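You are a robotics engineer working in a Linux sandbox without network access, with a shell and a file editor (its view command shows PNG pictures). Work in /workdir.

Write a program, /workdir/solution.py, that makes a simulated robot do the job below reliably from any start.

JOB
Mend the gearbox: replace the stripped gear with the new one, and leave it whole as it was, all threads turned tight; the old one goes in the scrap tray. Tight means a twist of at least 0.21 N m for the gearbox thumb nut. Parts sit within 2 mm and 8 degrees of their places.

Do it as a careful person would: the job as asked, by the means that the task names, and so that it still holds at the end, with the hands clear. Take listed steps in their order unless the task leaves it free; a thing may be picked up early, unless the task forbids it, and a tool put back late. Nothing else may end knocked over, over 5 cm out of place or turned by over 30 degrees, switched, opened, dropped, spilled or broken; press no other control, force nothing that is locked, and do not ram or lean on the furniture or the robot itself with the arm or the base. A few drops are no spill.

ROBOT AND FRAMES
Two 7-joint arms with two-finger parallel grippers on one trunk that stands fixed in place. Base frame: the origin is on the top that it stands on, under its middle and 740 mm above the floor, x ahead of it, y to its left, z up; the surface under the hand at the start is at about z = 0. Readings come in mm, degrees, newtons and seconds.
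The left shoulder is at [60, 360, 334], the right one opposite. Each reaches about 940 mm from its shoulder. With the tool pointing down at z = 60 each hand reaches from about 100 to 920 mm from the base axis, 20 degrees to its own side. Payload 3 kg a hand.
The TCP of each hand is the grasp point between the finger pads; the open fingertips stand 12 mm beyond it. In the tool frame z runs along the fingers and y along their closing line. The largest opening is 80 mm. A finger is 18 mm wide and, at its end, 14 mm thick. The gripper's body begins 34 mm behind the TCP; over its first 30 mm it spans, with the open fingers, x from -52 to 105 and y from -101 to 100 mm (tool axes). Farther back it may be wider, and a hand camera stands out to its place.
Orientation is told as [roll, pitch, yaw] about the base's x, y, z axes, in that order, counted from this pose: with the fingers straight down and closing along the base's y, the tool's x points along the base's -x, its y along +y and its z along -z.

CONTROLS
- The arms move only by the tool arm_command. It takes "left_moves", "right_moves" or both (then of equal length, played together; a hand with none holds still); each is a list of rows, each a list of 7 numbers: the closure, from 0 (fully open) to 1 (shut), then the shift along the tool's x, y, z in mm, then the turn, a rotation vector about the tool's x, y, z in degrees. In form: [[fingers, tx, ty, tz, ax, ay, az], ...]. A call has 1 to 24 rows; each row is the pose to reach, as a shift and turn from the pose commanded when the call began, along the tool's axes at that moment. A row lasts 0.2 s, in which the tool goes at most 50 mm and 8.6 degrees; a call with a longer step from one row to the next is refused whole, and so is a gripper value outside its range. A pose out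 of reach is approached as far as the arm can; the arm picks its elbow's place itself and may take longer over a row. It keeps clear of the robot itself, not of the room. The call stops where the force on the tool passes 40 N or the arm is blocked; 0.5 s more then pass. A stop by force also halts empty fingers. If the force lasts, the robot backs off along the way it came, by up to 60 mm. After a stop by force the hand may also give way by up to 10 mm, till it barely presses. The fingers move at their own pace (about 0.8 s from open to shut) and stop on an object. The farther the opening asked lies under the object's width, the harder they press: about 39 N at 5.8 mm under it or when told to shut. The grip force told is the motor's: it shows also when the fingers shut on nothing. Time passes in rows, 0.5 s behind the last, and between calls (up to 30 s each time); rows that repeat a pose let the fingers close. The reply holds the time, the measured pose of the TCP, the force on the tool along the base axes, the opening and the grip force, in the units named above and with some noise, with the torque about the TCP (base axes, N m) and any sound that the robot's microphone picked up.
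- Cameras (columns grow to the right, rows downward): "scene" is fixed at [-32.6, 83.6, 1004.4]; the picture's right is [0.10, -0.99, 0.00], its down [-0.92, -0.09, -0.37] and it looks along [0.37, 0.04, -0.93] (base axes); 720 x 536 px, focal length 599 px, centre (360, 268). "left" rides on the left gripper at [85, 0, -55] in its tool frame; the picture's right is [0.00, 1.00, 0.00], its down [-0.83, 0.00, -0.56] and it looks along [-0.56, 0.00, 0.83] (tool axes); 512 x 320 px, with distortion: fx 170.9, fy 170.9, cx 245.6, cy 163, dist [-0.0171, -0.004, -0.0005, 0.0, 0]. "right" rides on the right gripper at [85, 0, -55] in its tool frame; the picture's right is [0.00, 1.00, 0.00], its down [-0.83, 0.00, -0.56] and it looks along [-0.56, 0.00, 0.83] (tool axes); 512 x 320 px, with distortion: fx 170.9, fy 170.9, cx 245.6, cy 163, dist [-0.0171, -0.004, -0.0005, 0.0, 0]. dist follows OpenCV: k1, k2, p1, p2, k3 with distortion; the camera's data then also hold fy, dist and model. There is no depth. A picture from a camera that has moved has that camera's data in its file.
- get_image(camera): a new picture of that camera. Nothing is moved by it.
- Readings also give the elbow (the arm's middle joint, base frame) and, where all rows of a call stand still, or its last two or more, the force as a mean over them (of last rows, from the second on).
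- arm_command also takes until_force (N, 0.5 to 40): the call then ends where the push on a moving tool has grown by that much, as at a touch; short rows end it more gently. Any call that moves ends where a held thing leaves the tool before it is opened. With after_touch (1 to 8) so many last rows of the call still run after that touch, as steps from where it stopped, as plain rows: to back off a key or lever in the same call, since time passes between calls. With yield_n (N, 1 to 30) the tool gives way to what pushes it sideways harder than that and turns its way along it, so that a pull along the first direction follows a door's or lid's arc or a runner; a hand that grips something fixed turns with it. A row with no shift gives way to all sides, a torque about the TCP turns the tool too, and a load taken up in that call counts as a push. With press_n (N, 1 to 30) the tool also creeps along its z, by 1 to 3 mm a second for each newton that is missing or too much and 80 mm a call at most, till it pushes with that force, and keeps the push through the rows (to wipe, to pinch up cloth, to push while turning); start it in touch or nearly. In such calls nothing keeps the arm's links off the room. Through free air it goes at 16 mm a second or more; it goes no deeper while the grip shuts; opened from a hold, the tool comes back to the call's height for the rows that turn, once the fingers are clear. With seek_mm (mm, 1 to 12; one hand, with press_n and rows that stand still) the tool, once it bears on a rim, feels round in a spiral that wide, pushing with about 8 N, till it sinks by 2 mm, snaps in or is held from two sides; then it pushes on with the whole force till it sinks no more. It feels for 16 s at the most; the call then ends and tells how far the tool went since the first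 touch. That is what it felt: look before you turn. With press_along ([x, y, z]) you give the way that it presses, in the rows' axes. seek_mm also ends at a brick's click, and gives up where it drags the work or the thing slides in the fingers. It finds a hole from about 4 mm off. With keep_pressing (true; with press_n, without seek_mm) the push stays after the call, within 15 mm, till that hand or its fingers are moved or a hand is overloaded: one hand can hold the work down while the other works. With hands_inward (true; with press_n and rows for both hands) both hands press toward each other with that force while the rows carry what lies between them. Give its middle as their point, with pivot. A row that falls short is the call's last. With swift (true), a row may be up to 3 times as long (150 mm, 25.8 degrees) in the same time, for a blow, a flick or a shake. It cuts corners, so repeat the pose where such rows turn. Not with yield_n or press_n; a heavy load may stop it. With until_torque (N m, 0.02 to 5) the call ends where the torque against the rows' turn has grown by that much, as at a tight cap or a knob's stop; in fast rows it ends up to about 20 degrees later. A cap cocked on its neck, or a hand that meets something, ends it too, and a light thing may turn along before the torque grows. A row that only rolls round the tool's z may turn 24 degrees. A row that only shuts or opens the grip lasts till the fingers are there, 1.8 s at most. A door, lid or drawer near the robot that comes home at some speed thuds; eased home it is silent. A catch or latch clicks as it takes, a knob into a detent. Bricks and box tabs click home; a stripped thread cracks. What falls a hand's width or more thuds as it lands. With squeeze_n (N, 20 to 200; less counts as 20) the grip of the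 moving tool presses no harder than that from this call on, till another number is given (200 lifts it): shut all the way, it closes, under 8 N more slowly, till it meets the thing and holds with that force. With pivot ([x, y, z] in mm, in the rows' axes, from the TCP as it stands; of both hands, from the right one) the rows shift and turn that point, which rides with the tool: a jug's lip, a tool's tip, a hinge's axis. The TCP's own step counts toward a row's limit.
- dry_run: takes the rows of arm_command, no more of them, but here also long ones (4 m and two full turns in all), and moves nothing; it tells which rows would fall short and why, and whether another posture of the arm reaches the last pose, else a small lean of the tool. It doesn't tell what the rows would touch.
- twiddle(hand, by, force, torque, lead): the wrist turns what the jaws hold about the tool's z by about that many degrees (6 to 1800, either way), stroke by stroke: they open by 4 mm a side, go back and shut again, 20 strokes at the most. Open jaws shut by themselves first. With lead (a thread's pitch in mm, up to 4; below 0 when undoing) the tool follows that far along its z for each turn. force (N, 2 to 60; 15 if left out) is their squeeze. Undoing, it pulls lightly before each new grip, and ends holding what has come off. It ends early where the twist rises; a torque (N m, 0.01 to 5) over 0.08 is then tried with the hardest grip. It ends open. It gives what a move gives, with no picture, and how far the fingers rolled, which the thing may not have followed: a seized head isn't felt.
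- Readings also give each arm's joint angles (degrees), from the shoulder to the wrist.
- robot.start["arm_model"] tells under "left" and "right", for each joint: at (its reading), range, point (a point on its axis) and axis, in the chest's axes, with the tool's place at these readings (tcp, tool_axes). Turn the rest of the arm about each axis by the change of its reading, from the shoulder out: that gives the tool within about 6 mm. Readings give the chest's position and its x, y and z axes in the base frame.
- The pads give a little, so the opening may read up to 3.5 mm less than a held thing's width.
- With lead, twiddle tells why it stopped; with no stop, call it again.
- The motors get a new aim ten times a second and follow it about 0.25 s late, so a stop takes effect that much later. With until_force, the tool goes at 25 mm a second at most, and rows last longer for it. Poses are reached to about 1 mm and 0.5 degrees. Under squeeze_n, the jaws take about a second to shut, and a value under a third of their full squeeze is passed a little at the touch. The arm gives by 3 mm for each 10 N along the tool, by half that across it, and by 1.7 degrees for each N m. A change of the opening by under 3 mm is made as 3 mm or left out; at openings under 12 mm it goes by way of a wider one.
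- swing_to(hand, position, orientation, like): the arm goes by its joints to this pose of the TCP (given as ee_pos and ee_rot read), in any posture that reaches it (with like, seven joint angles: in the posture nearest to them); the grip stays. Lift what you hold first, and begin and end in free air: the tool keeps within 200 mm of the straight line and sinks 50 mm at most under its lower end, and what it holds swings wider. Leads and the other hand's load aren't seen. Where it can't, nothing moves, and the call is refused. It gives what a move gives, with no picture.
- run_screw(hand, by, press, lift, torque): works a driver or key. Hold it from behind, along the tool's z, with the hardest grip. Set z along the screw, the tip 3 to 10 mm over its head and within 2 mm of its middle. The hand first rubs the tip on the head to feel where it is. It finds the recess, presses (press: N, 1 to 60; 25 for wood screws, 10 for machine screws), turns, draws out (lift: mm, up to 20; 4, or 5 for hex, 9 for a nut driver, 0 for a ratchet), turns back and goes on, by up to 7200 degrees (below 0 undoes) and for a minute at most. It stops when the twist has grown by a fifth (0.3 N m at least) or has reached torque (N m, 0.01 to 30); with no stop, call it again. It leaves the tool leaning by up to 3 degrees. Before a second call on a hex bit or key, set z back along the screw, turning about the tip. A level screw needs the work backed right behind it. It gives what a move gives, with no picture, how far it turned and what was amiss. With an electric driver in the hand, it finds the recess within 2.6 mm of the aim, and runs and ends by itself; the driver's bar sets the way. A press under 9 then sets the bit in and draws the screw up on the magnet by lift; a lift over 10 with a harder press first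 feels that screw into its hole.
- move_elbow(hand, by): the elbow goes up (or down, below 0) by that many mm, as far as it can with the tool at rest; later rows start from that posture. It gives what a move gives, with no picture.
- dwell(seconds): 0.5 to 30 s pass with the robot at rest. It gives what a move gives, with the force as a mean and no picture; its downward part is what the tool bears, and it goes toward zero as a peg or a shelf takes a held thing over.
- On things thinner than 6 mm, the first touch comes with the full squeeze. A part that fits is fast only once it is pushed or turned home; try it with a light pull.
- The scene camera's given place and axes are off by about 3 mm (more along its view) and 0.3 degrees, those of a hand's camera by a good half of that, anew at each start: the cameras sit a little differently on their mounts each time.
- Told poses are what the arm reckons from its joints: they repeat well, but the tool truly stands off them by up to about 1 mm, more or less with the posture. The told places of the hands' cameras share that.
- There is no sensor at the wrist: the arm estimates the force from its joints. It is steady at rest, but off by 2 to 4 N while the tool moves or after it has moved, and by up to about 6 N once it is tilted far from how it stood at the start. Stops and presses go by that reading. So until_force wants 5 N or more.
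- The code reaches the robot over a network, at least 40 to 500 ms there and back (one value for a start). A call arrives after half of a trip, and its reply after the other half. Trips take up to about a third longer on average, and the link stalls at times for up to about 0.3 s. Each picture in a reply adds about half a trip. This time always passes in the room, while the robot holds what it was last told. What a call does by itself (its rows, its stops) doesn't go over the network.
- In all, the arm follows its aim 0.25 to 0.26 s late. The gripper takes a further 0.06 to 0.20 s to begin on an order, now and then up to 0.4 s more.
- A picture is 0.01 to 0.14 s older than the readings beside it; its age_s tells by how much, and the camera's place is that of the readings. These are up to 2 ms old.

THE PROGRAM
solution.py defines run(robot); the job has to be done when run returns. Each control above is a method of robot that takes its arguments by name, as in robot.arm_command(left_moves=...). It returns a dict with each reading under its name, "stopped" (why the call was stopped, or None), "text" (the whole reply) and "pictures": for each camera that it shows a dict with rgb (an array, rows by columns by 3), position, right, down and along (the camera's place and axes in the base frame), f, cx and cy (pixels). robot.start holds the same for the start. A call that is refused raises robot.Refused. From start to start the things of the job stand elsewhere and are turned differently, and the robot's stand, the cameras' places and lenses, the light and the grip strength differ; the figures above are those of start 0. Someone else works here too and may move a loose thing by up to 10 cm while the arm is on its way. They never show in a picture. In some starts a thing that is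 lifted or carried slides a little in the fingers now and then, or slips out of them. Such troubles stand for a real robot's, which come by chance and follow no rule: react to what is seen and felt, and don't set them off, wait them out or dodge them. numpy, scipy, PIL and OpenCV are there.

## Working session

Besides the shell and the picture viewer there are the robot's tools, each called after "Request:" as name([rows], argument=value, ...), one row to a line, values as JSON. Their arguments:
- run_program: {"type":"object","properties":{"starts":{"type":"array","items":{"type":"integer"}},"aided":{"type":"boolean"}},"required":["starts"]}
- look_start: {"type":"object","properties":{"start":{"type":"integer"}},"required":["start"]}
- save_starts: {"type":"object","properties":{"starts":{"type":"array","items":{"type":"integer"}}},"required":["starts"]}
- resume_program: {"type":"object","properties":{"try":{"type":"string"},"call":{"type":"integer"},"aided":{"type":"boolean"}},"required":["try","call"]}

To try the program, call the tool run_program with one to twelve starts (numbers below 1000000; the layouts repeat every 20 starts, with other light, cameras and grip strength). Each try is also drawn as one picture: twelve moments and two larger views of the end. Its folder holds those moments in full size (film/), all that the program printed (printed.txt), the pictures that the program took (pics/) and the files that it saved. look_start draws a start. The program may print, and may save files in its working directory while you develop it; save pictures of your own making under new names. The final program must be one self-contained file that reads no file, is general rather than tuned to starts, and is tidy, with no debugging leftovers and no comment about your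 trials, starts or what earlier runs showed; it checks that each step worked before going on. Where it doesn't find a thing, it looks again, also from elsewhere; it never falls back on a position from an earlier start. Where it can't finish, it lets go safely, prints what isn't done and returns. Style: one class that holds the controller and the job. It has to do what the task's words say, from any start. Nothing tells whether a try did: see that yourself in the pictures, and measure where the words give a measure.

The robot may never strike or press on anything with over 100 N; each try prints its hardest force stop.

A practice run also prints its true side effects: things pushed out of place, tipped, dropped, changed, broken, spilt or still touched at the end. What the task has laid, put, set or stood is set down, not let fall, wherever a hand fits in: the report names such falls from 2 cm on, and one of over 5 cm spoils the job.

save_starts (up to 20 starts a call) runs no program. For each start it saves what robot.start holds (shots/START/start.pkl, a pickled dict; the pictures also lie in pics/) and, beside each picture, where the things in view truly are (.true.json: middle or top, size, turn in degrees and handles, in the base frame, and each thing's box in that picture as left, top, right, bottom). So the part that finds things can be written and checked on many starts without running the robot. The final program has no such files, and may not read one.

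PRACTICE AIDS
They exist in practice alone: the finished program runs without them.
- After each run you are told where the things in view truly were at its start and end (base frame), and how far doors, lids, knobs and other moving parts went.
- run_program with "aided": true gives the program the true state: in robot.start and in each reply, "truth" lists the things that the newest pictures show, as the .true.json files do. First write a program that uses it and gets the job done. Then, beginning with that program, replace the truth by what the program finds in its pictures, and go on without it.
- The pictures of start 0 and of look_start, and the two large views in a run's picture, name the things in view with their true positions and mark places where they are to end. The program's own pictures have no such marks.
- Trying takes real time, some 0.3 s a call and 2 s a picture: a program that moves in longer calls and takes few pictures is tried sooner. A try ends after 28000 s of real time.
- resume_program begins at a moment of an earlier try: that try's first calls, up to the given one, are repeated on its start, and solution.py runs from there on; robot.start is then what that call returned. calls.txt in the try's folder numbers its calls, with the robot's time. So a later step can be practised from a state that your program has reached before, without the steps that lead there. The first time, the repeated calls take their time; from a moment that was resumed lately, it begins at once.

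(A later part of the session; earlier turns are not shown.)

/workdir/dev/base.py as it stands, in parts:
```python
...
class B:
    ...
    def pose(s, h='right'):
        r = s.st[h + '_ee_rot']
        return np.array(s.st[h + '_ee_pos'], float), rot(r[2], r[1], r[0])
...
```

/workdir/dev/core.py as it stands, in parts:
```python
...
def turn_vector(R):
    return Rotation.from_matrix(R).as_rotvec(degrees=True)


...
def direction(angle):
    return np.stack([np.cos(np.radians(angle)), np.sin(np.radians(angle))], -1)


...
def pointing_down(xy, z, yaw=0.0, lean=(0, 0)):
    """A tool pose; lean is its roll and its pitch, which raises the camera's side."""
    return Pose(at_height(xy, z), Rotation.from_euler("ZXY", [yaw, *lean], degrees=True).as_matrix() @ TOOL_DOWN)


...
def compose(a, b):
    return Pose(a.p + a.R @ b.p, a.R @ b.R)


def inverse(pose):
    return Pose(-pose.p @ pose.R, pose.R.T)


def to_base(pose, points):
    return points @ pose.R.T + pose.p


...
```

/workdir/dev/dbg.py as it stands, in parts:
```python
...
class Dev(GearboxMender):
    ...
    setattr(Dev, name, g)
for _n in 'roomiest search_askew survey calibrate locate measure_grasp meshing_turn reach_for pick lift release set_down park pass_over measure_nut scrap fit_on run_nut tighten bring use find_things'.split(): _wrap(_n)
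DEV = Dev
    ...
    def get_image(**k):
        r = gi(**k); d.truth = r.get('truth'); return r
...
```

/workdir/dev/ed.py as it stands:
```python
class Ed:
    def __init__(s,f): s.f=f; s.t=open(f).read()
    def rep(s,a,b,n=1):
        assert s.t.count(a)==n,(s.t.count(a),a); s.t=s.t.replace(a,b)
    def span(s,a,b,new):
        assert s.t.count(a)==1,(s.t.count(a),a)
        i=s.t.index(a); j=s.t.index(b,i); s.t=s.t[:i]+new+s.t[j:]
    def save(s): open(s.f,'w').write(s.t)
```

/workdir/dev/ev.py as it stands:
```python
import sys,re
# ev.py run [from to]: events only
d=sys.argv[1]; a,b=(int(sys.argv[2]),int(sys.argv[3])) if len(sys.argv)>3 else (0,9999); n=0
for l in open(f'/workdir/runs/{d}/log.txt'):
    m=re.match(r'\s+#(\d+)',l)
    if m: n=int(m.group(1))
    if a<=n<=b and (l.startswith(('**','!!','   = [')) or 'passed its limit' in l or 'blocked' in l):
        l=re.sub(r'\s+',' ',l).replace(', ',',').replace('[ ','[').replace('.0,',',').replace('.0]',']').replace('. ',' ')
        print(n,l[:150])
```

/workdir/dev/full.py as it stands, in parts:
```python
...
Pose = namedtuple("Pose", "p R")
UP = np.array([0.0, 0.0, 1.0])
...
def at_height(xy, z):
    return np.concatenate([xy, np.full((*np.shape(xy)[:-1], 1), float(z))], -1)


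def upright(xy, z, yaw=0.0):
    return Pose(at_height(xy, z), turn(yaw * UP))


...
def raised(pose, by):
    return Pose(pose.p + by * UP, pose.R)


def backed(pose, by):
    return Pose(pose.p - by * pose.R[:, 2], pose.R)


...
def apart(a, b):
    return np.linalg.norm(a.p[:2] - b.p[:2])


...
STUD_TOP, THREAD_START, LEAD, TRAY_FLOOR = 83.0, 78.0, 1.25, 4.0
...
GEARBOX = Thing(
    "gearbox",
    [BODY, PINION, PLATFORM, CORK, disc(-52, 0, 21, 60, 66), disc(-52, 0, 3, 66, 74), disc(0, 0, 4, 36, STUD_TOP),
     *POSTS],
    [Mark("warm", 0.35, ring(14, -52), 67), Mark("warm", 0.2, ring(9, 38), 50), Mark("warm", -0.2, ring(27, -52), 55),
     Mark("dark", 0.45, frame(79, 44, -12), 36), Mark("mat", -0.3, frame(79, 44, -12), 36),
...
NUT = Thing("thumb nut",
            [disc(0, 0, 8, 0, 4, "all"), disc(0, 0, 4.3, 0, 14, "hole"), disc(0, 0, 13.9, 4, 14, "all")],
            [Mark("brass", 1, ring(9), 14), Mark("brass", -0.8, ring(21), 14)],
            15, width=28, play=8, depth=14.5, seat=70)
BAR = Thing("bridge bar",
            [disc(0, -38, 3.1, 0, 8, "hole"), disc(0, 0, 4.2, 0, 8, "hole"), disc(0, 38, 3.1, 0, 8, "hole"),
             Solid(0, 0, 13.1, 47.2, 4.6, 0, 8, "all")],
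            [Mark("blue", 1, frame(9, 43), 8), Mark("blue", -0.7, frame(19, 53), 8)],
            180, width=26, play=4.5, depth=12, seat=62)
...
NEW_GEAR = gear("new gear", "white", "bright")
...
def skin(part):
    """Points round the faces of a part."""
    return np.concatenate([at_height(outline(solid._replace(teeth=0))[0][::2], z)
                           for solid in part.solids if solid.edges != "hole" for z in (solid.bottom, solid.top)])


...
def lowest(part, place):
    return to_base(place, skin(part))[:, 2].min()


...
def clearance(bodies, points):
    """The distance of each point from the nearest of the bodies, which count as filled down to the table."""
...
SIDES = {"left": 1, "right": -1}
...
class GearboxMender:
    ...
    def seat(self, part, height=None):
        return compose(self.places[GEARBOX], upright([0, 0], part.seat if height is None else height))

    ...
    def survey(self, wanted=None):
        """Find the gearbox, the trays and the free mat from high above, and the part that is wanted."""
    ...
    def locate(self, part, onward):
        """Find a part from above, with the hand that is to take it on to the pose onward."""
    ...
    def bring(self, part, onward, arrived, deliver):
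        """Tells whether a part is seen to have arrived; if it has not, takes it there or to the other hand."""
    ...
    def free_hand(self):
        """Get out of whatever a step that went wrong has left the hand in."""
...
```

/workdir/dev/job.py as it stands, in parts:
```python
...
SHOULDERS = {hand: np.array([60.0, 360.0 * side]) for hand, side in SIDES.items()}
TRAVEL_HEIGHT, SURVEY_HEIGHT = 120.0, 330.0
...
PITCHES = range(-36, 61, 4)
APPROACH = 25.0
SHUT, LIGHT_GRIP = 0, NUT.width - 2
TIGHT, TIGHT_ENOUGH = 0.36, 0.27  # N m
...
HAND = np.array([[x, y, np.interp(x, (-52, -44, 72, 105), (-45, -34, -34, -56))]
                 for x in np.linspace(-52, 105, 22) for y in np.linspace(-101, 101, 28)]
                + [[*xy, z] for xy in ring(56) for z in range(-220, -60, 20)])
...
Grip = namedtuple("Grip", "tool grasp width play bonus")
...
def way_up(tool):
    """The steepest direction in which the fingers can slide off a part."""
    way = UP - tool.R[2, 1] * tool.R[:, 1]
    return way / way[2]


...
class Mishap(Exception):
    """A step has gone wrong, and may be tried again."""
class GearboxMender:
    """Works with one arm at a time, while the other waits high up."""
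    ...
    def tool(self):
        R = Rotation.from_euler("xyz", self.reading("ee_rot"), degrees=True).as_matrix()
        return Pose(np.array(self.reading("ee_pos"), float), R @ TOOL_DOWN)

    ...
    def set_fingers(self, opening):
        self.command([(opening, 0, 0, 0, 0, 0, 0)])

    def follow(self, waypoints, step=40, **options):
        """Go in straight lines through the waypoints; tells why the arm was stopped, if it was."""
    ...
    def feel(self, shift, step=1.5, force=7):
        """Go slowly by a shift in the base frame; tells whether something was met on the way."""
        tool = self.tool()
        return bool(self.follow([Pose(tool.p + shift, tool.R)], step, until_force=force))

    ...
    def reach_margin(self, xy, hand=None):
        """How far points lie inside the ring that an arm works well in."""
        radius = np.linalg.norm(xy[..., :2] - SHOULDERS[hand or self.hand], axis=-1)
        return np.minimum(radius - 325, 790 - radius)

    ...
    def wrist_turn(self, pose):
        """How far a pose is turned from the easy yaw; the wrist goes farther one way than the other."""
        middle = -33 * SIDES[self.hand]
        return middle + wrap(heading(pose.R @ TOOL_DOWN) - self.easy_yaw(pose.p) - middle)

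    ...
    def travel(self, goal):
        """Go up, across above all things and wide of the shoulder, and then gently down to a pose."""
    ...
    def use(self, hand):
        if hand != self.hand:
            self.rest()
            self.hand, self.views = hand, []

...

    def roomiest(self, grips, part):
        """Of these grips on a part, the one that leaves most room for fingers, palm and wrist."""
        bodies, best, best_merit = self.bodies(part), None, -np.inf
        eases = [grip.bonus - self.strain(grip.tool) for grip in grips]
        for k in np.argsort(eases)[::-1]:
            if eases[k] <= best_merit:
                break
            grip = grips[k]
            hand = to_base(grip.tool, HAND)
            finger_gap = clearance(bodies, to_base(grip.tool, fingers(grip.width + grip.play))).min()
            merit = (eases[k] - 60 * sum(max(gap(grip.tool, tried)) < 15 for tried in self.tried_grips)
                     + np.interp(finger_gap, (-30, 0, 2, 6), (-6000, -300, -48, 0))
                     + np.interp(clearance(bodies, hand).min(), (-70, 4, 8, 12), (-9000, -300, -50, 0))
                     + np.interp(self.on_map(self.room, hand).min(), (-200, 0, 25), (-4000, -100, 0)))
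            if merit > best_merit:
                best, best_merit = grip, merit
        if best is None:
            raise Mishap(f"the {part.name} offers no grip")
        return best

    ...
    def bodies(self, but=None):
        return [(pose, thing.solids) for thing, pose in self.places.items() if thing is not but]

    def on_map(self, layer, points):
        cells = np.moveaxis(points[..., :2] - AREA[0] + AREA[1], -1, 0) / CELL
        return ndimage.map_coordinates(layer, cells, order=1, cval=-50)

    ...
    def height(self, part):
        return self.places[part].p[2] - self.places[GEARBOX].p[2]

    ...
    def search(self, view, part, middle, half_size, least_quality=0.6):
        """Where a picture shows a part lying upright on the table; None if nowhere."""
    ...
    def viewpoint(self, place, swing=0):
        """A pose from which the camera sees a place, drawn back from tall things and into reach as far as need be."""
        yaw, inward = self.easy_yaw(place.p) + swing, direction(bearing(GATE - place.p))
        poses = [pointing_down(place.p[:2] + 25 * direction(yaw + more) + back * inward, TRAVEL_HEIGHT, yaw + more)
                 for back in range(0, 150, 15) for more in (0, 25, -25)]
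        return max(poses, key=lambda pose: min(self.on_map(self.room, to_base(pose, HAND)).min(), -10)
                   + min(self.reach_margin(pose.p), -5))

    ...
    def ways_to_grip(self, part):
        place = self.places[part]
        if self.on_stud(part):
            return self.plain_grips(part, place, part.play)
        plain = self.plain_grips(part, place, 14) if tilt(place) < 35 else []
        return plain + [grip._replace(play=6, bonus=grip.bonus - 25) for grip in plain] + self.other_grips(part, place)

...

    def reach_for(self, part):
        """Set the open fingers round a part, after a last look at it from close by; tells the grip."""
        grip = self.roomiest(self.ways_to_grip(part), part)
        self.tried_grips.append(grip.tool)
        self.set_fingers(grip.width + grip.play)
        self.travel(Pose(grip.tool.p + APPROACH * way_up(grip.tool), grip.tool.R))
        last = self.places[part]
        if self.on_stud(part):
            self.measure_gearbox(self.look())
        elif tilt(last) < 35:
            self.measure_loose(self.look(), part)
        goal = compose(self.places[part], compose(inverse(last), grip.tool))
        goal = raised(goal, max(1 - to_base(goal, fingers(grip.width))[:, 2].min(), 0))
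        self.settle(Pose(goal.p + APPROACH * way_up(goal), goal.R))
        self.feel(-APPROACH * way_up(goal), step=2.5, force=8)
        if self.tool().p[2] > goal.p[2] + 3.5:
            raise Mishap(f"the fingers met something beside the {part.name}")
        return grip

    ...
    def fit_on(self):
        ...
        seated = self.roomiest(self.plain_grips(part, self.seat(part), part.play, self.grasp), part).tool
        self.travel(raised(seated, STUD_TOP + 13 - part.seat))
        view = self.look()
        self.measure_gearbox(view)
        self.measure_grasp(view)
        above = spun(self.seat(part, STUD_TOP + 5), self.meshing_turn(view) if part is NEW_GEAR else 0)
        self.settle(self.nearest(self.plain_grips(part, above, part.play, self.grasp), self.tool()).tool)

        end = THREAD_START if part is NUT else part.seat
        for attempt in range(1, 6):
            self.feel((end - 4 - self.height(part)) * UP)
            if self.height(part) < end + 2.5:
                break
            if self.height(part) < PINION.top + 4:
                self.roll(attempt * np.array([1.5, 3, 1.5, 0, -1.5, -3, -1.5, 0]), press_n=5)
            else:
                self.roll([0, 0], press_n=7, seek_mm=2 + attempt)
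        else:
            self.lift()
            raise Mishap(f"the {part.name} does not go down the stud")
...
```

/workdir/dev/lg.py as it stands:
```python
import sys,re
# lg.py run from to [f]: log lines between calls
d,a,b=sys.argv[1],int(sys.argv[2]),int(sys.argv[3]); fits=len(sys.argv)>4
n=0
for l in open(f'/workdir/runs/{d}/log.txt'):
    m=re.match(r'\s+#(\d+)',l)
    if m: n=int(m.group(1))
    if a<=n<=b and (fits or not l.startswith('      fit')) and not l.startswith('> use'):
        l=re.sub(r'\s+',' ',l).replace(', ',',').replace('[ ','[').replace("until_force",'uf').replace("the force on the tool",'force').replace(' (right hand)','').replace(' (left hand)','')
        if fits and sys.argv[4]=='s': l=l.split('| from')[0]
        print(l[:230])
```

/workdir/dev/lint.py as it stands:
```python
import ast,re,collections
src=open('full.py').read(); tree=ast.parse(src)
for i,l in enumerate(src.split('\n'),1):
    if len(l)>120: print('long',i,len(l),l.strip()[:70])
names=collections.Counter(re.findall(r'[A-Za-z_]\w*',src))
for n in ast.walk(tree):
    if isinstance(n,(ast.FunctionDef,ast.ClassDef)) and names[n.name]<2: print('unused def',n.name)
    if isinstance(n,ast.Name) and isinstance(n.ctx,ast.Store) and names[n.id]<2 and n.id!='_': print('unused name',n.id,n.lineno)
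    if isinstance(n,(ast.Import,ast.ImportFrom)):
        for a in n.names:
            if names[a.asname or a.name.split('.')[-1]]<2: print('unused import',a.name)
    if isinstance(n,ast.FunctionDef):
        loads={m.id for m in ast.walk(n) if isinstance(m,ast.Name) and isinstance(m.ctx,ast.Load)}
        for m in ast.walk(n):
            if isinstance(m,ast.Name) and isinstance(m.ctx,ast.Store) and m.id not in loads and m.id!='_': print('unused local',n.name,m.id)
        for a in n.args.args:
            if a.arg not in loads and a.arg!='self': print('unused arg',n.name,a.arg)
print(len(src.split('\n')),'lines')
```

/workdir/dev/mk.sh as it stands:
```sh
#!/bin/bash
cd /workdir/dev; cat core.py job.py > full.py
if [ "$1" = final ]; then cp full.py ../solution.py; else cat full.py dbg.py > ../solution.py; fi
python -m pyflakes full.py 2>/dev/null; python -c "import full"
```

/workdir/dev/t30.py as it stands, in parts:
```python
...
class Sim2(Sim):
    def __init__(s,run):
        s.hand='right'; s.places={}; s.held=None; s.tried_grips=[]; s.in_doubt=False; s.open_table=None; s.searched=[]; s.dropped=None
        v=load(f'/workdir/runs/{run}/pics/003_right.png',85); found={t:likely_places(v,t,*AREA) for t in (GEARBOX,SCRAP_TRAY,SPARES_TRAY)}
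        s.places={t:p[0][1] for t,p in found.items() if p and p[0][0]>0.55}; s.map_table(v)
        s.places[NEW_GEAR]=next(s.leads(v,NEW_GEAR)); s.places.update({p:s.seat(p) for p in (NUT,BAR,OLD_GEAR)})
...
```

View /tmp/v.png

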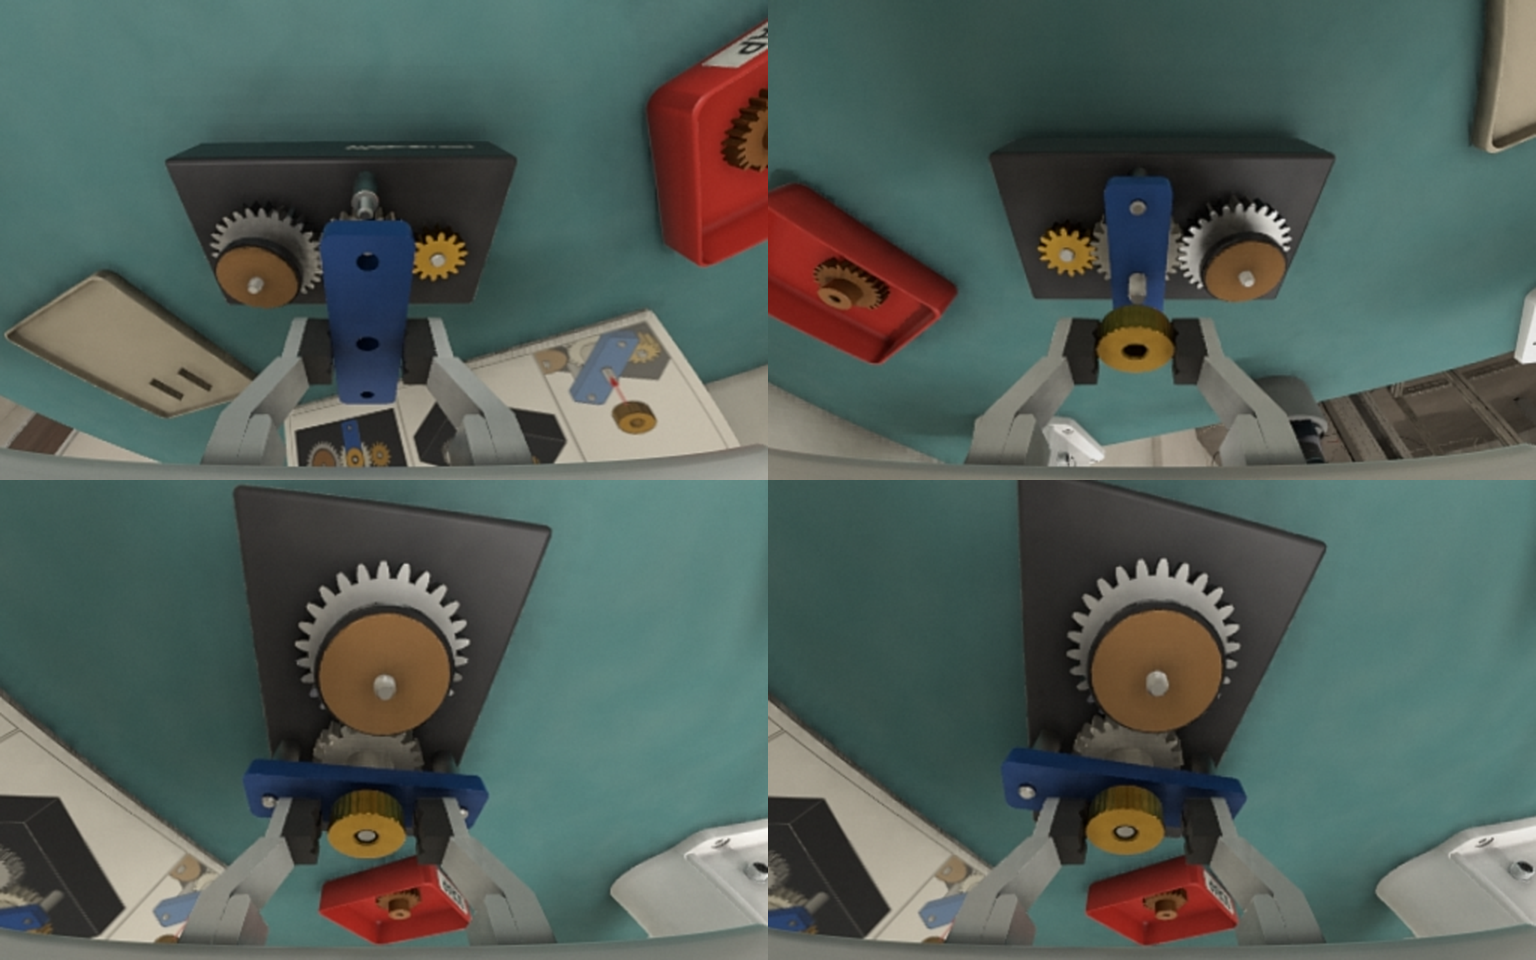

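```bash
cd /workdir/dev; sed -i "s#load(f'/workdir/runs/{run}/pics/003_right.png',85)#load(looks(run)[2][0],85)#" t30.py; time python t30.py
```

```text
 80 gb [255.  60.] | [330. 220.] room 142 mat 40 gb 177 reach 150 | [ 410. -380.] room 111 mat 95 gb 467 reach 26
 81 gb [312.  15.] | [230. 180.] room 118 mat 87 gb 184 reach 224 | [ 410. -400.] room 121 mat 68 gb 426 reach 27
 82 gb [302. -90.] | [210.  80.] room 152 mat 50 gb 194 reach 140 | [330. 300.] room 127 mat 80 gb 391 reach 77
 83 gb [205.  12.] | [330. 340.] room 141 mat 55 gb 351 reach 40 | [ 330. -140.] room 97 mat 60 gb 197 reach 23
 84 gb [ 305. -135.] | [210.  20.] room 155 mat 81 gb 182 reach 84 | [350. 300.] room 150 mat 83 gb 437 reach 69
 85 gb [302.  10.] | [230. 180.] room 118 mat 65 gb 185 reach 224 | [ 410. -420.] room 135 mat 78 gb 443 reach 30
 86 gb [258. -38.] | [210. 140.] room 136 mat 56 gb 184 reach 197 | [ 430. -440.] room 122 mat 67 gb 438 reach 54
 87 gb [305.  10.] | [230. 180.] room 118 mat 84 gb 186 reach 224 | [ 410. -420.] room 135 mat 78 gb 443 reach 30
 88 gb [255.  92.] | [390. -40.] room 140 mat 62 gb 189 reach 135 | [430.  60.] room 102 mat 102 gb 178 reach 230
 89 gb [195.  88.] | [330. -40.] room 138 mat 60 gb 186 reach 94 | [350. 180.] room 112 mat 65 gb 181 reach 177
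 90 gb [302.  12.] | [230. 180.] room 118 mat 79 gb 183 reach 224 | [ 410. -420.] room 135 mat 82 gb 446 reach 30
 91 gb [232. 150.] | [350.   0.] room 125 mat 52 gb 191 reach 137 | [390. 160.] room 112 mat 100 gb 158 reach 174
 92 gb [305. -38.] | [190. 120.] room 132 mat 96 gb 195 reach 172 | [410. 100.] room 109 mat 57 gb 173 reach 212
 93 gb [290. -62.] | [270. 120.] room 189 mat 49 gb 184 reach 199 | [ 390. -200.] room 130 mat 69 gb 170 reach 42
 94 gb [305.  12.] | [230. 180.] room 118 mat 78 gb 184 reach 224 | [ 410. -420.] room 133 mat 80 gb 445 reach 30
 95 gb [310.  12.] | [230. 180.] room 118 mat 90 gb 186 reach 224 | [ 410. -420.] room 137 mat 80 gb 444 reach 30
 96 gb [302. 112.] | [190. -40.] room 132 mat 43 gb 190 reach 20 | [170. 100.] room 115 mat 80 gb 133 reach 148
 97 gb [315.  28.] | [230. 180.] room 118 mat 90 gb 175 reach 224 | [ 410. -440.] room 122 mat 72 gb 477 reach 34
 98 gb [238.  32.] | [ 370. -100.] room 132 mat 55 gb 187 reach 80 | [410. 100.] room 102 mat 66 gb 185 reach 212
 99 gb [312.  65.] | [270. 240.] room 112 mat 76 gb 180 reach 154 | [170. -20.] room 108 mat 92 gb 166 reach 32
real	0m31.468s
user	0m56.670s
sys	0m0.925s
```

View /tmp/v.png

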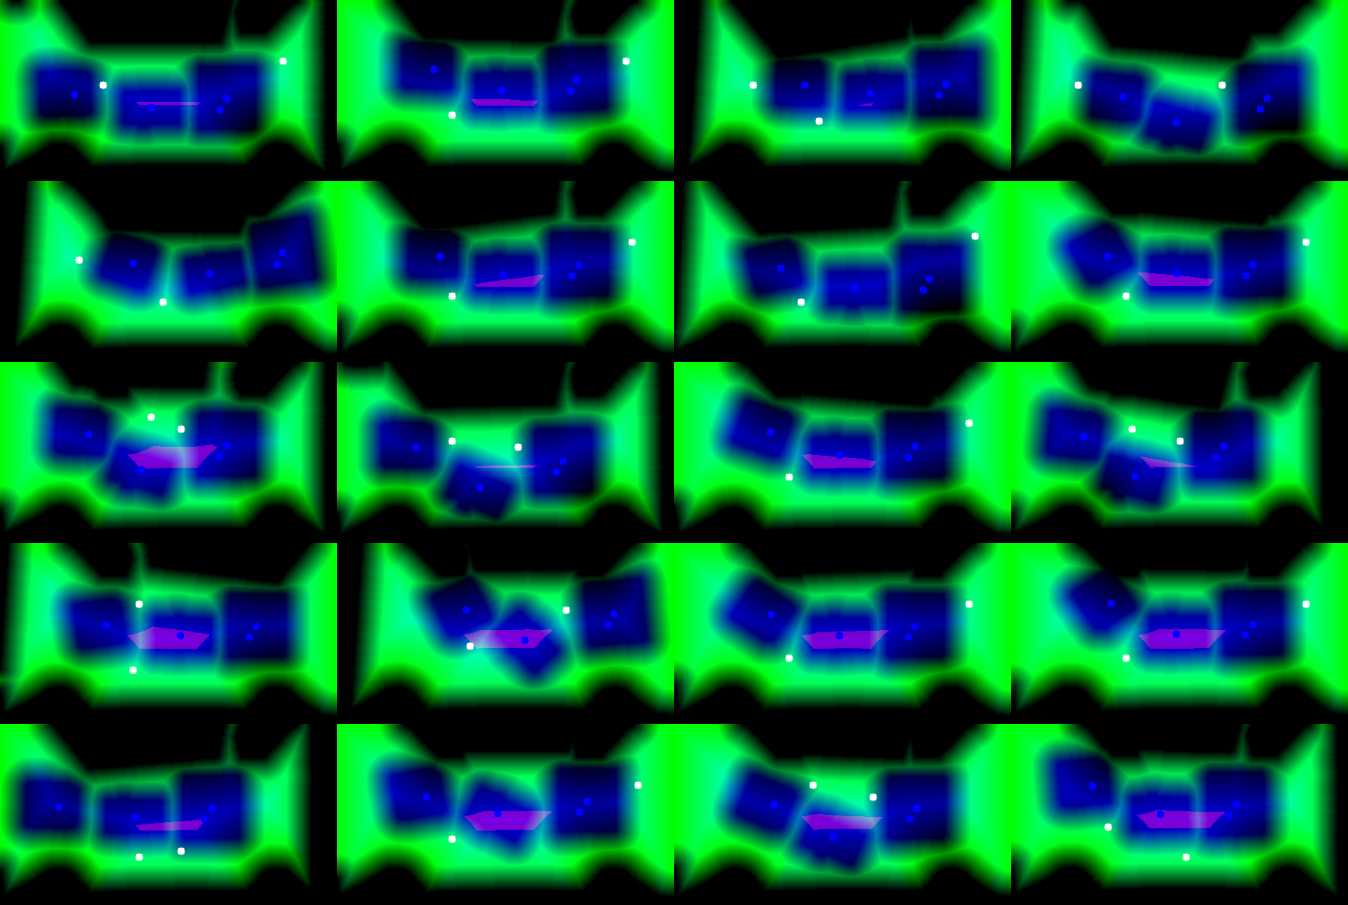

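```bash
cd /workdir/dev; cat > exp_base.py <<'E'

def run(robot):
    m=GearboxMender(robot); m.hand='left'; m.use('right'); m.travel(pointing_down([260,120],TRAVEL_HEIGHT,60))
    start=m.tool(); S=SHOULDERS['left']; first=True
    for b in (-40,-65,-90):
        for name,dy,lean in (('wide',90,(0,0)),('skew45',45,(0,0)),('back',0,(0,0)),('cam',180,(0,0)),('back+20',0,(0,-20)),('back+35',0,(0,-35)),('cam+20',180,(0,20)),('cam+40',180,(0,40))):
            # dy=0: the tool's -x (no camera) faces the base
            yaw=b+180+dy; yaw=yaw if name not in('wide','skew45') else b+dy+(0 if dy==90 else 180)
            rs=list(range(300,105,-10)); poses=[pointing_down(S+r*direction(b),14,yaw,lean) for r in rs]
            up=pointing_down(S+300*direction(b),120,yaw,lean); mid=pointing_down(S+300*direction(b),120,60+m.wrist_turn(up)/2)
            rows=[[0.5,*map(float,q.p),*map(float,turn_vector(q.R))] for q in (compose(inverse(start),p) for p in [mid,up]+poses)]
            r=robot.dry_run(right_moves=rows); t=r['text']
            if first: print(t[:600]); first=False
            import re
            k=re.search(r'row (\d+)',t); n=int(k.group(1)) if k else 23
            print(b,name,'lean dir %.0f'%(-poses[0].R[:2,2]@direction(b)*57),'turn %.0f'%m.wrist_turn(poses[8]),'last ok',rs[n-4] if n>3 else None,'model room %.0f'%(np.linalg.norm(to_base(poses[max(n-4,0)],HAND)[:,:2]-S,axis=1).min()-130), 'body' if 'body' in t else t[:100].replace('\n',' '))
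E
cat core.py job.py exp_base.py > ../solution.py
```

```text
(no output)
```

Request:
run_program(starts=[17], aided=true)

```text
start 17: the program ran to its end; ended at 8 s after 26 calls; force stops 0; side effects: none; picture: runs/032_start17/film.png
truly, at the start (base frame, mm): gearbox body middle [309.0, 16.0, 42.0], turned -118.0 degrees; camera platform middle [290.0, -19.0, 57.0], turned -118.0 degrees; new gear middle [320.0, -243.0, 15.0], turned -90.0 degrees; bridge bar middle [314.0, 27.0, 66.0], turned -118.0 degrees; gearbox thumb nut middle [314.0, 27.0, 77.0], turned -118.0 degrees; stripped gear middle [316.0, 26.0, 51.0], turned -118.0 degrees; pan scrap top [371.0, 270.0, 4.0], turned -80.0 degrees; gearbox leaflet middle [615.0, 3.0, 133.0], turned -90.0 degrees; scrap tray middle [371.0, 270.0, 15.0], turned -80.0 degrees; spares tray middle [355.0, -268.0, 6.0], turned -90.0 degrees
truly, at the end (base frame, mm): gearbox body middle [309.0, 16.0, 42.0], turned -118.0 degrees; camera platform middle [290.0, -19.0, 57.0], turned -118.0 degrees; bridge bar middle [314.0, 27.0, 66.0], turned -118.0 degrees; gearbox thumb nut middle [314.0, 27.0, 77.0], turned -118.0 degrees; stripped gear middle [316.0, 26.0, 51.0], turned -118.0 degrees; pan scrap top [371.0, 270.0, 4.0], turned -80.0 degrees; scrap tray middle [371.0, 270.0, 15.0], turned -80.0 degrees; gearbox leaflet middle [615.0, 3.0, 133.0], turned -90.0 degrees; spares tray middle [355.0, -268.0, 6.0], turned -90.0 degrees
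right hand would fall short: row 13, 14, 15, 16, 17, 18, 19, 20, 21, 22 (row 13: the arm would meet the robot's body; short by 9.0 mm and 0.0 degrees; no clear posture reaches the last pose from here)
-40 wide lean dir 0 turn -36 last ok 210 model room -21 body
-40 skew45 lean dir 0 turn 99 last ok 180 model room -50 body
-40 back lean dir 0 turn 54 last ok 160 model room -26 body
-40 cam lean dir 0 turn -126 last ok 220 model room -15 body
-40 back+20 lean dir 19 turn 54 last ok 140 model room -23 body
-40 back+35 lean dir 33 turn 54 last ok 120 model room -27 body
-40 cam+20 lean dir 19 turn -126 last ok 180 model room -29 body
-40 cam+40 lean dir 37 turn -126 last ok 150 model room -24 body
-65 wide lean dir 0 turn -67 last ok 210 model room -21 body
-65 skew45 lean dir 0 turn 68 last ok 180 model room -50 body
-65 back lean dir 0 turn 23 last ok 160 model room -26 body
-65 cam lean dir 0 turn 203 last ok 220 model room -15 body
-65 back+20 lean dir 19 turn 23 last ok 140 model room -23 body
-65 back+35 lean dir 33 turn 23 last ok 120 model room -27 body
-65 cam+20 lean dir 19 turn 203 last ok 180 model room -29 body
-65 cam+40 lean dir 37 turn 203 last ok 150 model room -24 body
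-90 wide lean dir 0 turn -102 last ok None model room 69 body
-90 skew45 lean dir 0 turn 33 last ok None model room 65 body
-90 back lean dir 0 turn -12 last ok None model room 114 body
-90 cam lean dir 0 turn 168 last ok None model room 65 body
-90 back+20 lean dir 19 turn -12 last ok None model room 137 body
-90 back+35 lean dir 33 turn -12 last ok None model room 153 body
-90 cam+20 lean dir 19 turn 168 last ok None model room 91 body
-90 cam+40 lean dir 37 turn 168 last ok None model room 126 body
```

```bash
cd /workdir/dev; python - <<'E'
from ed import Ed
e=Ed('job.py')
e.rep("APPROACH = 25.0\n","APPROACH, DRAG = 25.0, 60.0\n")
e.rep("""    def roomiest(self, grips, part):""","""    def room_for(self, tool):
        \"\"\"How far the hand stays from tall things at a pose.\"\"\"
        return self.on_map(self.room, to_base(tool, HAND)).min()

    def roomiest(self, grips, part):""")
e.rep("""            hand = to_base(grip.tool, HAND)
            finger_gap""","""            hand_gap = clearance(bodies, to_base(grip.tool, HAND)).min()
            finger_gap""")
e.rep("np.interp(clearance(bodies, hand).min(), (-70","np.interp(hand_gap, (-70")
e.rep("np.interp(self.on_map(self.room, hand).min(), (-200","np.interp(self.room_for(grip.tool), (-200")
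e.rep("""        return max(poses, key=lambda pose: min(self.on_map(self.room, to_base(pose, HAND)).min(), -10)
                   + min(self.reach_margin(pose.p), -5))""","""        return max(poses, key=lambda pose: min(self.room_for(pose), -10) + min(self.reach_margin(pose.p), -5))""")
e.rep("""    def reach_for(self, part):
        \"\"\"Set the open fingers round a part, after a last look at it from close by; tells the grip.\"\"\"
        grip = self.roomiest(self.ways_to_grip(part), part)
""","""    def is_cornered(self, part, grip):
        \"\"\"Whether a part on the table is to be dragged: at every third try, beginning with that if room is short.\"\"\"
        tries = sum(apart(tool, self.places[part]) < 45 for tool in self.tried_grips)
        return lowest(part, self.places[part]) < 10 and tries % 3 == (0 if self.room_for(grip.tool) < -15 else 2)

    def drag(self, part):
        \"\"\"Press the shut fingertips on a part and draw it toward the open.\"\"\"
        points = to_base(self.places[part], skin(part))
        shifts = DRAG * at_height(direction(np.arange(0, 360, 15)), 0)
        paths = points + np.multiply.outer([0.3, 0.6, 1], shifts)[:, :, None]
        blocked = (clearance(self.bodies(part), paths + 2 * UP).min(2) < 0).sum(0)
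        space = np.minimum(self.on_map(self.room, paths[-1]), 4 * self.on_map(self.free_mat, paths[-1]) + 100).min(1)
        shift = shifts[(space - 300 * blocked).argmax()]
        pushes = [Grip(backed(pointing_down(points.mean(0)[:2], points[:, 2].max(), yaw, (0, pitch)), 12),
                       None, 0, 0, -abs(pitch)) for yaw in range(0, 360, 15) for pitch in PITCHES]
        tool = self.roomiest(pushes, part).tool
        self.tried_grips.append(tool)
        self.set_fingers(SHUT)
        self.travel(raised(tool, 12))
        if self.feel(-(8 + points[:, 2].max()) * UP):
            end = Pose(self.tool().p + shift - 2 * UP, tool.R)
            self.follow([raised(self.tool(), -2), end, end, raised(end, 20)], 4)
            self.places[part] = Pose(self.places[part].p + shift, self.places[part].R)

    def reach_for(self, part):
        \"\"\"Set the open fingers round a part, after a last look at it from close by; tells the grip.\"\"\"
        grip = self.roomiest(self.ways_to_grip(part), part)
        if self.is_cornered(part, grip):
            self.drag(part)
            raise Mishap(f"the {part.name} could not be gripped where it lay")
""")
e.rep("self.feel(-APPROACH * way_up(goal), step=2.5, force=8)","self.feel(-APPROACH * way_up(goal), step=1.2, force=8)")
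e.rep("""        end = THREAD_START if part is NUT else part.seat
        for attempt in range(1, 6):
            self.feel((end - 4 - self.height(part)) * UP)
            if self.height(part) < end + 2.5:""","""        # A part that catches stays 5 mm high on the stud's top, or 10 mm on the pins or the other gears.
        end, slack = (THREAD_START, 2.5) if part is NUT else (part.seat, 6)
        for attempt in range(1, 6):
            self.feel((end - 4 - self.height(part)) * UP)
            if self.height(part) < end + slack:""")
e.save()
E
sed -i "s/'roomiest search_askew survey/'drag roomiest search_askew survey/" dbg.py; ./mk.sh; python lint.py
```

```text
unused local likely_places score
unused local likely_places score
unused def __init__
1405 lines
```

Request:
run_program(starts=[97])

```text
start 97: the program ran to its end; ended at 444 s after 214 calls; force stops 0; side effects: none; picture: runs/033_start97/film.png
truly, at the start (base frame, mm): gearbox body middle [309.0, 16.0, 42.0], turned -118.0 degrees; camera platform middle [290.0, -19.0, 57.0], turned -118.0 degrees; new gear middle [320.0, -243.0, 15.0], turned -90.0 degrees; bridge bar middle [314.0, 27.0, 66.0], turned -118.0 degrees; gearbox thumb nut middle [314.0, 27.0, 77.0], turned -118.0 degrees; stripped gear middle [316.0, 26.0, 51.0], turned -118.0 degrees; pan scrap top [371.0, 270.0, 4.0], turned -80.0 degrees; scrap tray middle [371.0, 270.0, 15.0], turned -80.0 degrees; gearbox leaflet middle [615.0, 3.0, 133.0], turned -90.0 degrees; spares tray middle [355.0, -268.0, 6.0], turned -90.0 degrees
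truly, at the end (base frame, mm): gearbox body middle [309.0, 17.0, 42.0], turned -118.0 degrees; camera platform middle [290.0, -19.0, 57.0], turned -116.0 degrees; new gear middle [314.0, 27.0, 51.0], turned -103.0 degrees; bridge bar middle [314.0, 27.0, 66.0], turned -118.0 degrees; gearbox thumb nut middle [314.0, 27.0, 77.0], turned 121.0 degrees; stripped gear middle [373.0, 265.0, 15.0], turned -145.0 degrees; pan scrap top [371.0, 270.0, 4.0], turned -80.0 degrees
The gearbox is mended.
t 443.9 calls 214 emax 355.1 twists [-0.06, -0.07, 0.09, -0.02, 0.31, 0.17, 0.53, 0.51]
```

```bash
cd /workdir/dev; cat > inj3.py <<'E'


# ---- drill: resumed with the bar by the left arm's base
MAXM = 10
class Inj(Dev):
    forced = ()
    def __init__(self, robot):
        class R:
            start = dict(robot.start, pictures={h: robot.get_image(camera=h)['pictures'][h] for h in SIDES})
        super().__init__(R); self.robot = robot
    def is_cornered(self, part, grip):
        if part is NUT and part not in self.forced:
            self.forced += (part,); return True
        return super().is_cornered(part, grip)
    def mend(self):
        self.hand = 'right'; self.openings['right'] = 40
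        self.survey()
        self.places.update({BAR: upright([150, 170], 0, 90), NUT: upright([250, 201], 0), NEW_GEAR: self.seat(NEW_GEAR)})
        print(self.attempt(partial(self.bring, BAR, GEARBOX, self.is_seated, self.fit_on)))
        self.fit_on = self.park
        self.bring.__func__
        try: self.bring(NUT, GEARBOX, self.is_seated, self.park)
        except Mishap as m: print(m)
        self.in_doubt = True; self.free_hand(); self.locate(NUT, self.places[GEARBOX])
DEV = Inj
E
cat full.py dbg.py inj3.py > ../solution.py
```

```text
(no output)
```

Request:
resume_program(try="031_start97", call=141)

```text
start 97: the program ran to its end; ended at 502 s after 73 calls; force stops 0; side effects: none; picture: runs/034_start97/film.png
truly, at the start (base frame, mm): gearbox body middle [309.0, 16.0, 42.0], turned -118.0 degrees; camera platform middle [290.0, -19.0, 57.0], turned -118.0 degrees; new gear middle [320.0, -243.0, 15.0], turned -90.0 degrees; bridge bar middle [314.0, 27.0, 66.0], turned -118.0 degrees; gearbox thumb nut middle [314.0, 27.0, 77.0], turned -118.0 degrees; stripped gear middle [316.0, 26.0, 51.0], turned -118.0 degrees; pan scrap top [371.0, 270.0, 4.0], turned -80.0 degrees; scrap tray middle [371.0, 270.0, 15.0], turned -80.0 degrees; gearbox leaflet middle [615.0, 3.0, 133.0], turned -90.0 degrees; spares tray middle [355.0, -268.0, 6.0], turned -90.0 degrees
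truly, at the end (base frame, mm): gearbox body middle [309.0, 16.0, 42.0], turned -118.0 degrees; camera platform middle [290.0, -19.0, 57.0], turned -116.0 degrees; new gear middle [314.0, 27.0, 51.0], turned -104.0 degrees; bridge bar middle [314.0, 27.0, 66.0], turned -118.0 degrees; gearbox thumb nut middle [257.0, 197.0, 7.0], turned 99.0 degrees; stripped gear middle [371.0, 267.0, 15.0], turned -141.0 degrees; pan scrap top [371.0, 270.0, 4.0], turned -80.0 degrees; scrap tray middle [371.0, 270.0, 15.0], turned -80.0 degrees; gearbox leaflet middle [615.0, 3.0, 133.0], turned -90.0 degrees
Trying again: the bridge bar could not be gripped where it lay.
True
the thumb nut could not be gripped where it lay
t 501.8 calls 71 emax 0 twists []
```

```bash
cd /workdir; python dev/lg.py 034_start97 0 24 | grep -v " look " | cut -c1-150; echo ...; python dev/lg.py 034_start97 50 72 | grep -v " look " | cut -c1-150
```

```text
> survey 
 #1 t323 r n12 [348.9 -49.5 330.8] [-0.1,20.0,0.0] F [2.1,-0.1,0.3] Tz -0.05 w 39.8 Ey -357 lat -10 
> bring bridge bar gearbox 
> locate bridge bar 
> calibrate 
 #3 t330 r n19 [286.3 48.3 119.7] [0.0,0.3,143.4] F [1.4,-0.1,1.0] Tz 0.09 w 39.8 Ey -248 lat -7 
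 #5 t333 r n10 [327.6 60.3 120. ] [0.0,0.1,68.7] F [-0.6,2.7,0.9] Tz -0.12 w 39.8 Ey -228 lat 6 
 #7 t336 r n10 [349.3 24.1 119.8] [0.3,0.1,-6.3] F [1.7,1.0,1.9] Tz -0.05 w 39.8 Ey -235 lat 21 
 #9 t340 r n14 [158.8 184.5 120. ] [-0.1,-0.1,92.7] F [2.4,-1.0,0.5] Tz -0.24 w 39.8 Ey -179 lat -7 
 = [140.2 177. 0.6] yaw 106.9 tilt 0.6 mid [140.3 177. 4.6] TRUE [] 
> pick bridge bar 
> reach_for bridge bar 
 = [140.3 177. 12.6] turn -77 lean [0.6 0.1] play 14 w 26 bonus 150 strain 14 of 884 
> drag bridge bar 
 = [143.8 175. 20.4] turn 57 lean [-20. 0.] play 0 w 0 bonus -20 strain 25 of 600 
 #11 t346 r n1 [159. 184.3 120.1] [0.0,-0.1,92.5] F [2.5,-1.1,0.5] Tz -0.21 w 0.0 Ey -179 lat -7 
 #12 t349 r n8 [144.6 175.4 120.4] [0.1,-20.2,150.0] F [1.3,0.5,1.4] Tz 0.03 w 0.0 Ey -202 lat -70 
 #13 t353 r n18 {'uf': 14} [144.6 174.7 32.4] [0.2,-19.7,149.8] F [1.0,1.6,1.4] Tz 0.23 w 0.0 Ey -153 lat -91 
 #14 t356 r n12 {'uf': 7} [143.8 174.7 22.5] [0.2,-19.7,149.8] F [1.8,0.3,2.9] Tz 0.09 w 0.0 Ey -148 lat -94 stopped in row 9: force changed by as muc
 #15 t361 r n22 [196.3 144.5 33.4] [-0.1,-20.1,150.1] F [0.4,2.0,0.7] Tz -0.02 w 0.0 Ey -178 lat -98 
 #16 t362 r n2 [196.4 144.4 40.3] [-0.1,-20.1,150.1] F [0.7,1.7,1.7] Tz -0.12 w 0.0 Ey -182 lat -97 
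!! MISHAP the bridge bar could not be gripped where it lay 
 #17 t363 r n1 [196.3 144.4 40.2] [-0.1,-20.1,150.1] F [0.7,1.8,1.7] Tz -0.12 w 36.0 Ey -182 lat -97 
 #18 t365 r n4 [196.5 144.5 52.6] [-0.1,-20.1,150.1] F [1.7,0.6,1.3] Tz -0.06 w 36.0 Ey -188 lat -94 
> bring bridge bar gearbox 
> locate bridge bar 
 #19 t368 r n12 [193.4 171.5 120.4] [-0.2,-0.2,87.3] F [1.3,1.0,0.5] Tz -0.03 w 36.0 Ey -186 lat -11 
 #21 t371 r n9 [168.4 157.1 119.7] [0.1,0.0,157.6] F [1.3,0.7,1.7] Tz 0.03 w 36.0 Ey -200 lat -35 
 #23 t375 r n18 [216. 154.6 119.8] [0.0,0.2,17.1] F [0.0,-1.5,1.5] Tz -0.04 w 36.0 Ey -189 lat 5 
> search_askew bridge bar 
...
 #50 t451 r n6 [254. 225.9 120.2] [-0.1,0.1,82.9] F [1.2,-2.0,0.4] Tz -0.03 w 31.0 Ey -152 lat -10 
 = [250.1 201.1 0.8] yaw 0.0 tilt 0.7 mid [250.1 201.2 7.8] TRUE [] 
> pick thumb nut 
> reach_for thumb nut 
 = [250.1 201.3 15.3] turn 22 lean [0.7 0.1] play 14 w 28 bonus 0 strain 1 of 2160 
> drag thumb nut 
 = [250.1 201.2 27. ] turn 22 lean [0. 0.] play 0 w 0 bonus 0 strain 1 of 600 
 #52 t453 r n1 [254.1 225.7 120.1] [-0.1,0.0,83.4] F [1.7,-1.6,-0.3] Tz 0.02 w 0.0 Ey -152 lat -10 
 #53 t454 r n3 [249.6 201.4 120.4] [-0.1,-0.3,104.8] F [0.0,-0.4,1.3] Tz 0.01 w 0.0 Ey -169 lat -20 
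 #54 t458 r n17 {'uf': 14} [249.8 201. 38.8] [0.0,-0.2,105.1] F [0.4,2.3,2.1] Tz 0.06 w 0.0 Ey -130 lat -20 
 #55 t462 r n16 {'uf': 7} [250. 201. 26.2] [0.0,-0.1,105.1] F [1.2,0.1,0.9] Tz 0.02 w 0.0 Ey -125 lat -20 stopped in row 13: force changed by as much 
 #56 t467 r n22 [291.9 158.1 37.7] [0.1,0.1,104.8] F [1.9,2.3,-0.4] Tz -0.19 w 0.0 Ey -149 lat -20 
 #57 t468 r n2 [291.8 158.4 44.1] [0.1,0.1,104.8] F [0.6,0.8,0.7] Tz 0.0 w 0.0 Ey -152 lat -20 
!! MISHAP the thumb nut could not be gripped where it lay 
 #58 t469 r n1 [291.8 158.3 43.9] [0.1,0.1,104.8] F [0.7,0.8,0.6] Tz 0.0 w 36.0 Ey -152 lat -20 
 #59 t471 r n4 [291.7 158.3 56.2] [0.1,0.1,104.8] F [0.4,-0.7,1.6] Tz -0.23 w 36.0 Ey -158 lat -20 
> locate thumb nut 
 #60 t473 r n7 [298.6 183. 119.5] [0.0,0.3,78.1] F [0.5,-0.2,-0.2] Tz -0.09 w 36.0 Ey -172 lat -11 
 #62 t476 r n9 [271.5 172.7 120.9] [-0.3,0.1,147.9] F [1.4,0.6,0.5] Tz 0.02 w 36.0 Ey -190 lat -35 
 #64 t480 r n18 [316.9 162.2 119. ] [0.0,0.3,7.3] F [-0.1,2.0,1.0] Tz -0.05 w 36.0 Ey -171 lat 16 
> search_askew thumb nut 
 #66 t494 r n10 [261.3 221.9 120.1] [-0.3,0.1,82.7] F [0.7,0.3,-0.9] Tz -0.11 w 36.0 Ey -154 lat -13 
 #68 t497 r n9 [236.1 209.8 120.3] [-0.2,-0.2,152.8] F [0.9,-0.7,-0.6] Tz -0.02 w 36.0 Ey -173 lat -46 
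 #70 t502 r n18 [282.2 203.2 119.9] [0.0,0.1,11.9] F [-1.0,0.7,0.8] Tz 0.0 w 36.0 Ey -153 lat 16 
> search_askew thumb nut 
 = [257.6 196.8 0.1] yaw -3.1 tilt 2.0 mid [257.6 197. 7.1] TRUE [] 
```

```bash
cd /workdir/dev; python ev.py 034_start97 | grep yaw | cut -c1-80; python - <<'E'
from ed import Ed
e=Ed('job.py')
e.rep("""            end = Pose(self.tool().p + shift - 2 * UP, tool.R)
            self.follow([raised(self.tool(), -2), end, end, raised(end, 20)], 4)
""","""            touch = self.tool()
            self.follow([touch] * 5 + [Pose(touch.p + shift, tool.R)], 4, press_n=10, press_along=(-tool.R[2]).tolist())
            self.follow([raised(self.tool(), 20)], 10)
""")
e.save()
E
./mk.sh; cat full.py dbg.py inj3.py > ../solution.py
```

```text
10  = [140.2 177 0.6] yaw 106.9 tilt 0.6 mid [140.3 177 4.6] TRUE [] 
30  = [153.6 170.6 0.6] yaw 106.3 tilt 0.9 mid [153.7 170.5 4.6] TRUE [] 
49  = [314.4 27 62.8] yaw 61.9 tilt 0.0 mid [314.4 27 66.8] TRUE [] 
51  = [250.1 201.1 0.8] yaw 0.0 tilt 0.7 mid [250.1 201.2 7.8] TRUE [] 
71  = [257.6 196.8 0.1] yaw -3.1 tilt 2.0 mid [257.6 197 7.1] TRUE [] 
```

Request:
resume_program(try="031_start97", call=141)

```text
start 97: the program ran to its end; ended at 472 s after 67 calls; force stops 1, the hardest at 40 N; side effects: none; picture: runs/035_start97/film.png
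truly, at the start (base frame, mm): gearbox body middle [309.0, 16.0, 42.0], turned -118.0 degrees; camera platform middle [290.0, -19.0, 57.0], turned -118.0 degrees; new gear middle [320.0, -243.0, 15.0], turned -90.0 degrees; bridge bar middle [314.0, 27.0, 66.0], turned -118.0 degrees; gearbox thumb nut middle [314.0, 27.0, 77.0], turned -118.0 degrees; stripped gear middle [316.0, 26.0, 51.0], turned -118.0 degrees; pan scrap top [371.0, 270.0, 4.0], turned -80.0 degrees; scrap tray middle [371.0, 270.0, 15.0], turned -80.0 degrees; gearbox leaflet middle [615.0, 3.0, 133.0], turned -90.0 degrees; spares tray middle [355.0, -268.0, 6.0], turned -90.0 degrees
truly, at the end (base frame, mm): gearbox body middle [309.0, 16.0, 42.0], turned -118.0 degrees; camera platform middle [290.0, -19.0, 57.0], turned -116.0 degrees; new gear middle [314.0, 27.0, 51.0], turned -104.0 degrees; bridge bar middle [315.0, 27.0, 66.0], turned -118.0 degrees; gearbox thumb nut middle [250.0, 201.0, 7.0], turned 99.0 degrees; stripped gear middle [371.0, 267.0, 15.0], turned -141.0 degrees; pan scrap top [371.0, 270.0, 4.0], turned -80.0 degrees; scrap tray middle [371.0, 270.0, 15.0], turned -80.0 degrees; gearbox leaflet middle [615.0, 3.0, 133.0], turned -90.0 degrees
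Trying again: the bridge bar could not be gripped where it lay.
True
the thumb nut could not be gripped where it lay
t 471.4 calls 65 emax 0 twists []
```

```bash
cd /workdir; python dev/ev.py 035_start97 | grep yaw | cut -c1-80; grep -B1 -A1 press_along runs/035_start97/log.txt | tr -s ' ' | sed 's/press_along[^}]*//' | cut -c1-200
```

```text
10  = [140.1 177 0.6] yaw 106.4 tilt 0.4 mid [140.1 177 4.6] TRUE [] 
24  = [161.3 168 0.8] yaw 105.6 tilt 0.5 mid [161.3 167.9 4.8] TRUE [] 
43  = [314.6 27.1 62.8] yaw 62.2 tilt 0.0 mid [314.6 27.1 66.8] TRUE [] 
45  = [249.9 201.4 0.8] yaw 0.0 tilt 0.7 mid [249.9 201.5 7.8] TRUE [] 
65  = [250.2 201.5 0.5] yaw 4.1 tilt 1.7 mid [250.3 201.4 7.5] TRUE [] 
 #14 t356 r n12 {'until_force': 7} [143.2 174.1 22.5] [0.0, -19.6, 149.7] F [1.6, 1.7, 3.9] Tz 0.26 w 0.0 Ey -148 lat -94 stopped in row 10 (right hand): the force on the tool changed by as much as wa
 #15 t360 r n21 {'press_n': 10, '} [191.2 145.8 17.7] [0.2, -19.5, 150.3] F [-9.4, 4.6, 5.3] Tz 0.09 w 0.0 Ey -167 lat -99 
 #16 t362 r n3 [195.2 144.1 36.6] [0.4, -20.3, 149.9] F [1.1, 1.2, 2.2] Tz -0.07 w 0.0 Ey -180 lat -98 
--
 #49 t436 r n16 {'until_force': 7} [250. 201.9 26.3] [0.0, 0.0, 104.9] F [0.5, 1.7, 1.8] Tz 0.19 w 0.0 Ey -122 lat -15 stopped in row 12 (right hand): the force on the tool changed by as much as was a
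 #50 t438 r n21 {'press_n': 10, '} [251.1 200.1 26.1] [0.1, -0.1, 104.8] F [1.4, 0.1, 2.3] Tz -0.11 w 0.0 Ey -123 lat -15 stopped in row 8 (right hand): the force on the tool passed its limit at 40 N 
 #51 t440 r n3 [251. 200.5 45.6] [0.1, -0.2, 104.9] F [0.8, 0.0, 0.8] Tz -0.19 w 0.0 Ey -132 lat -15 
```

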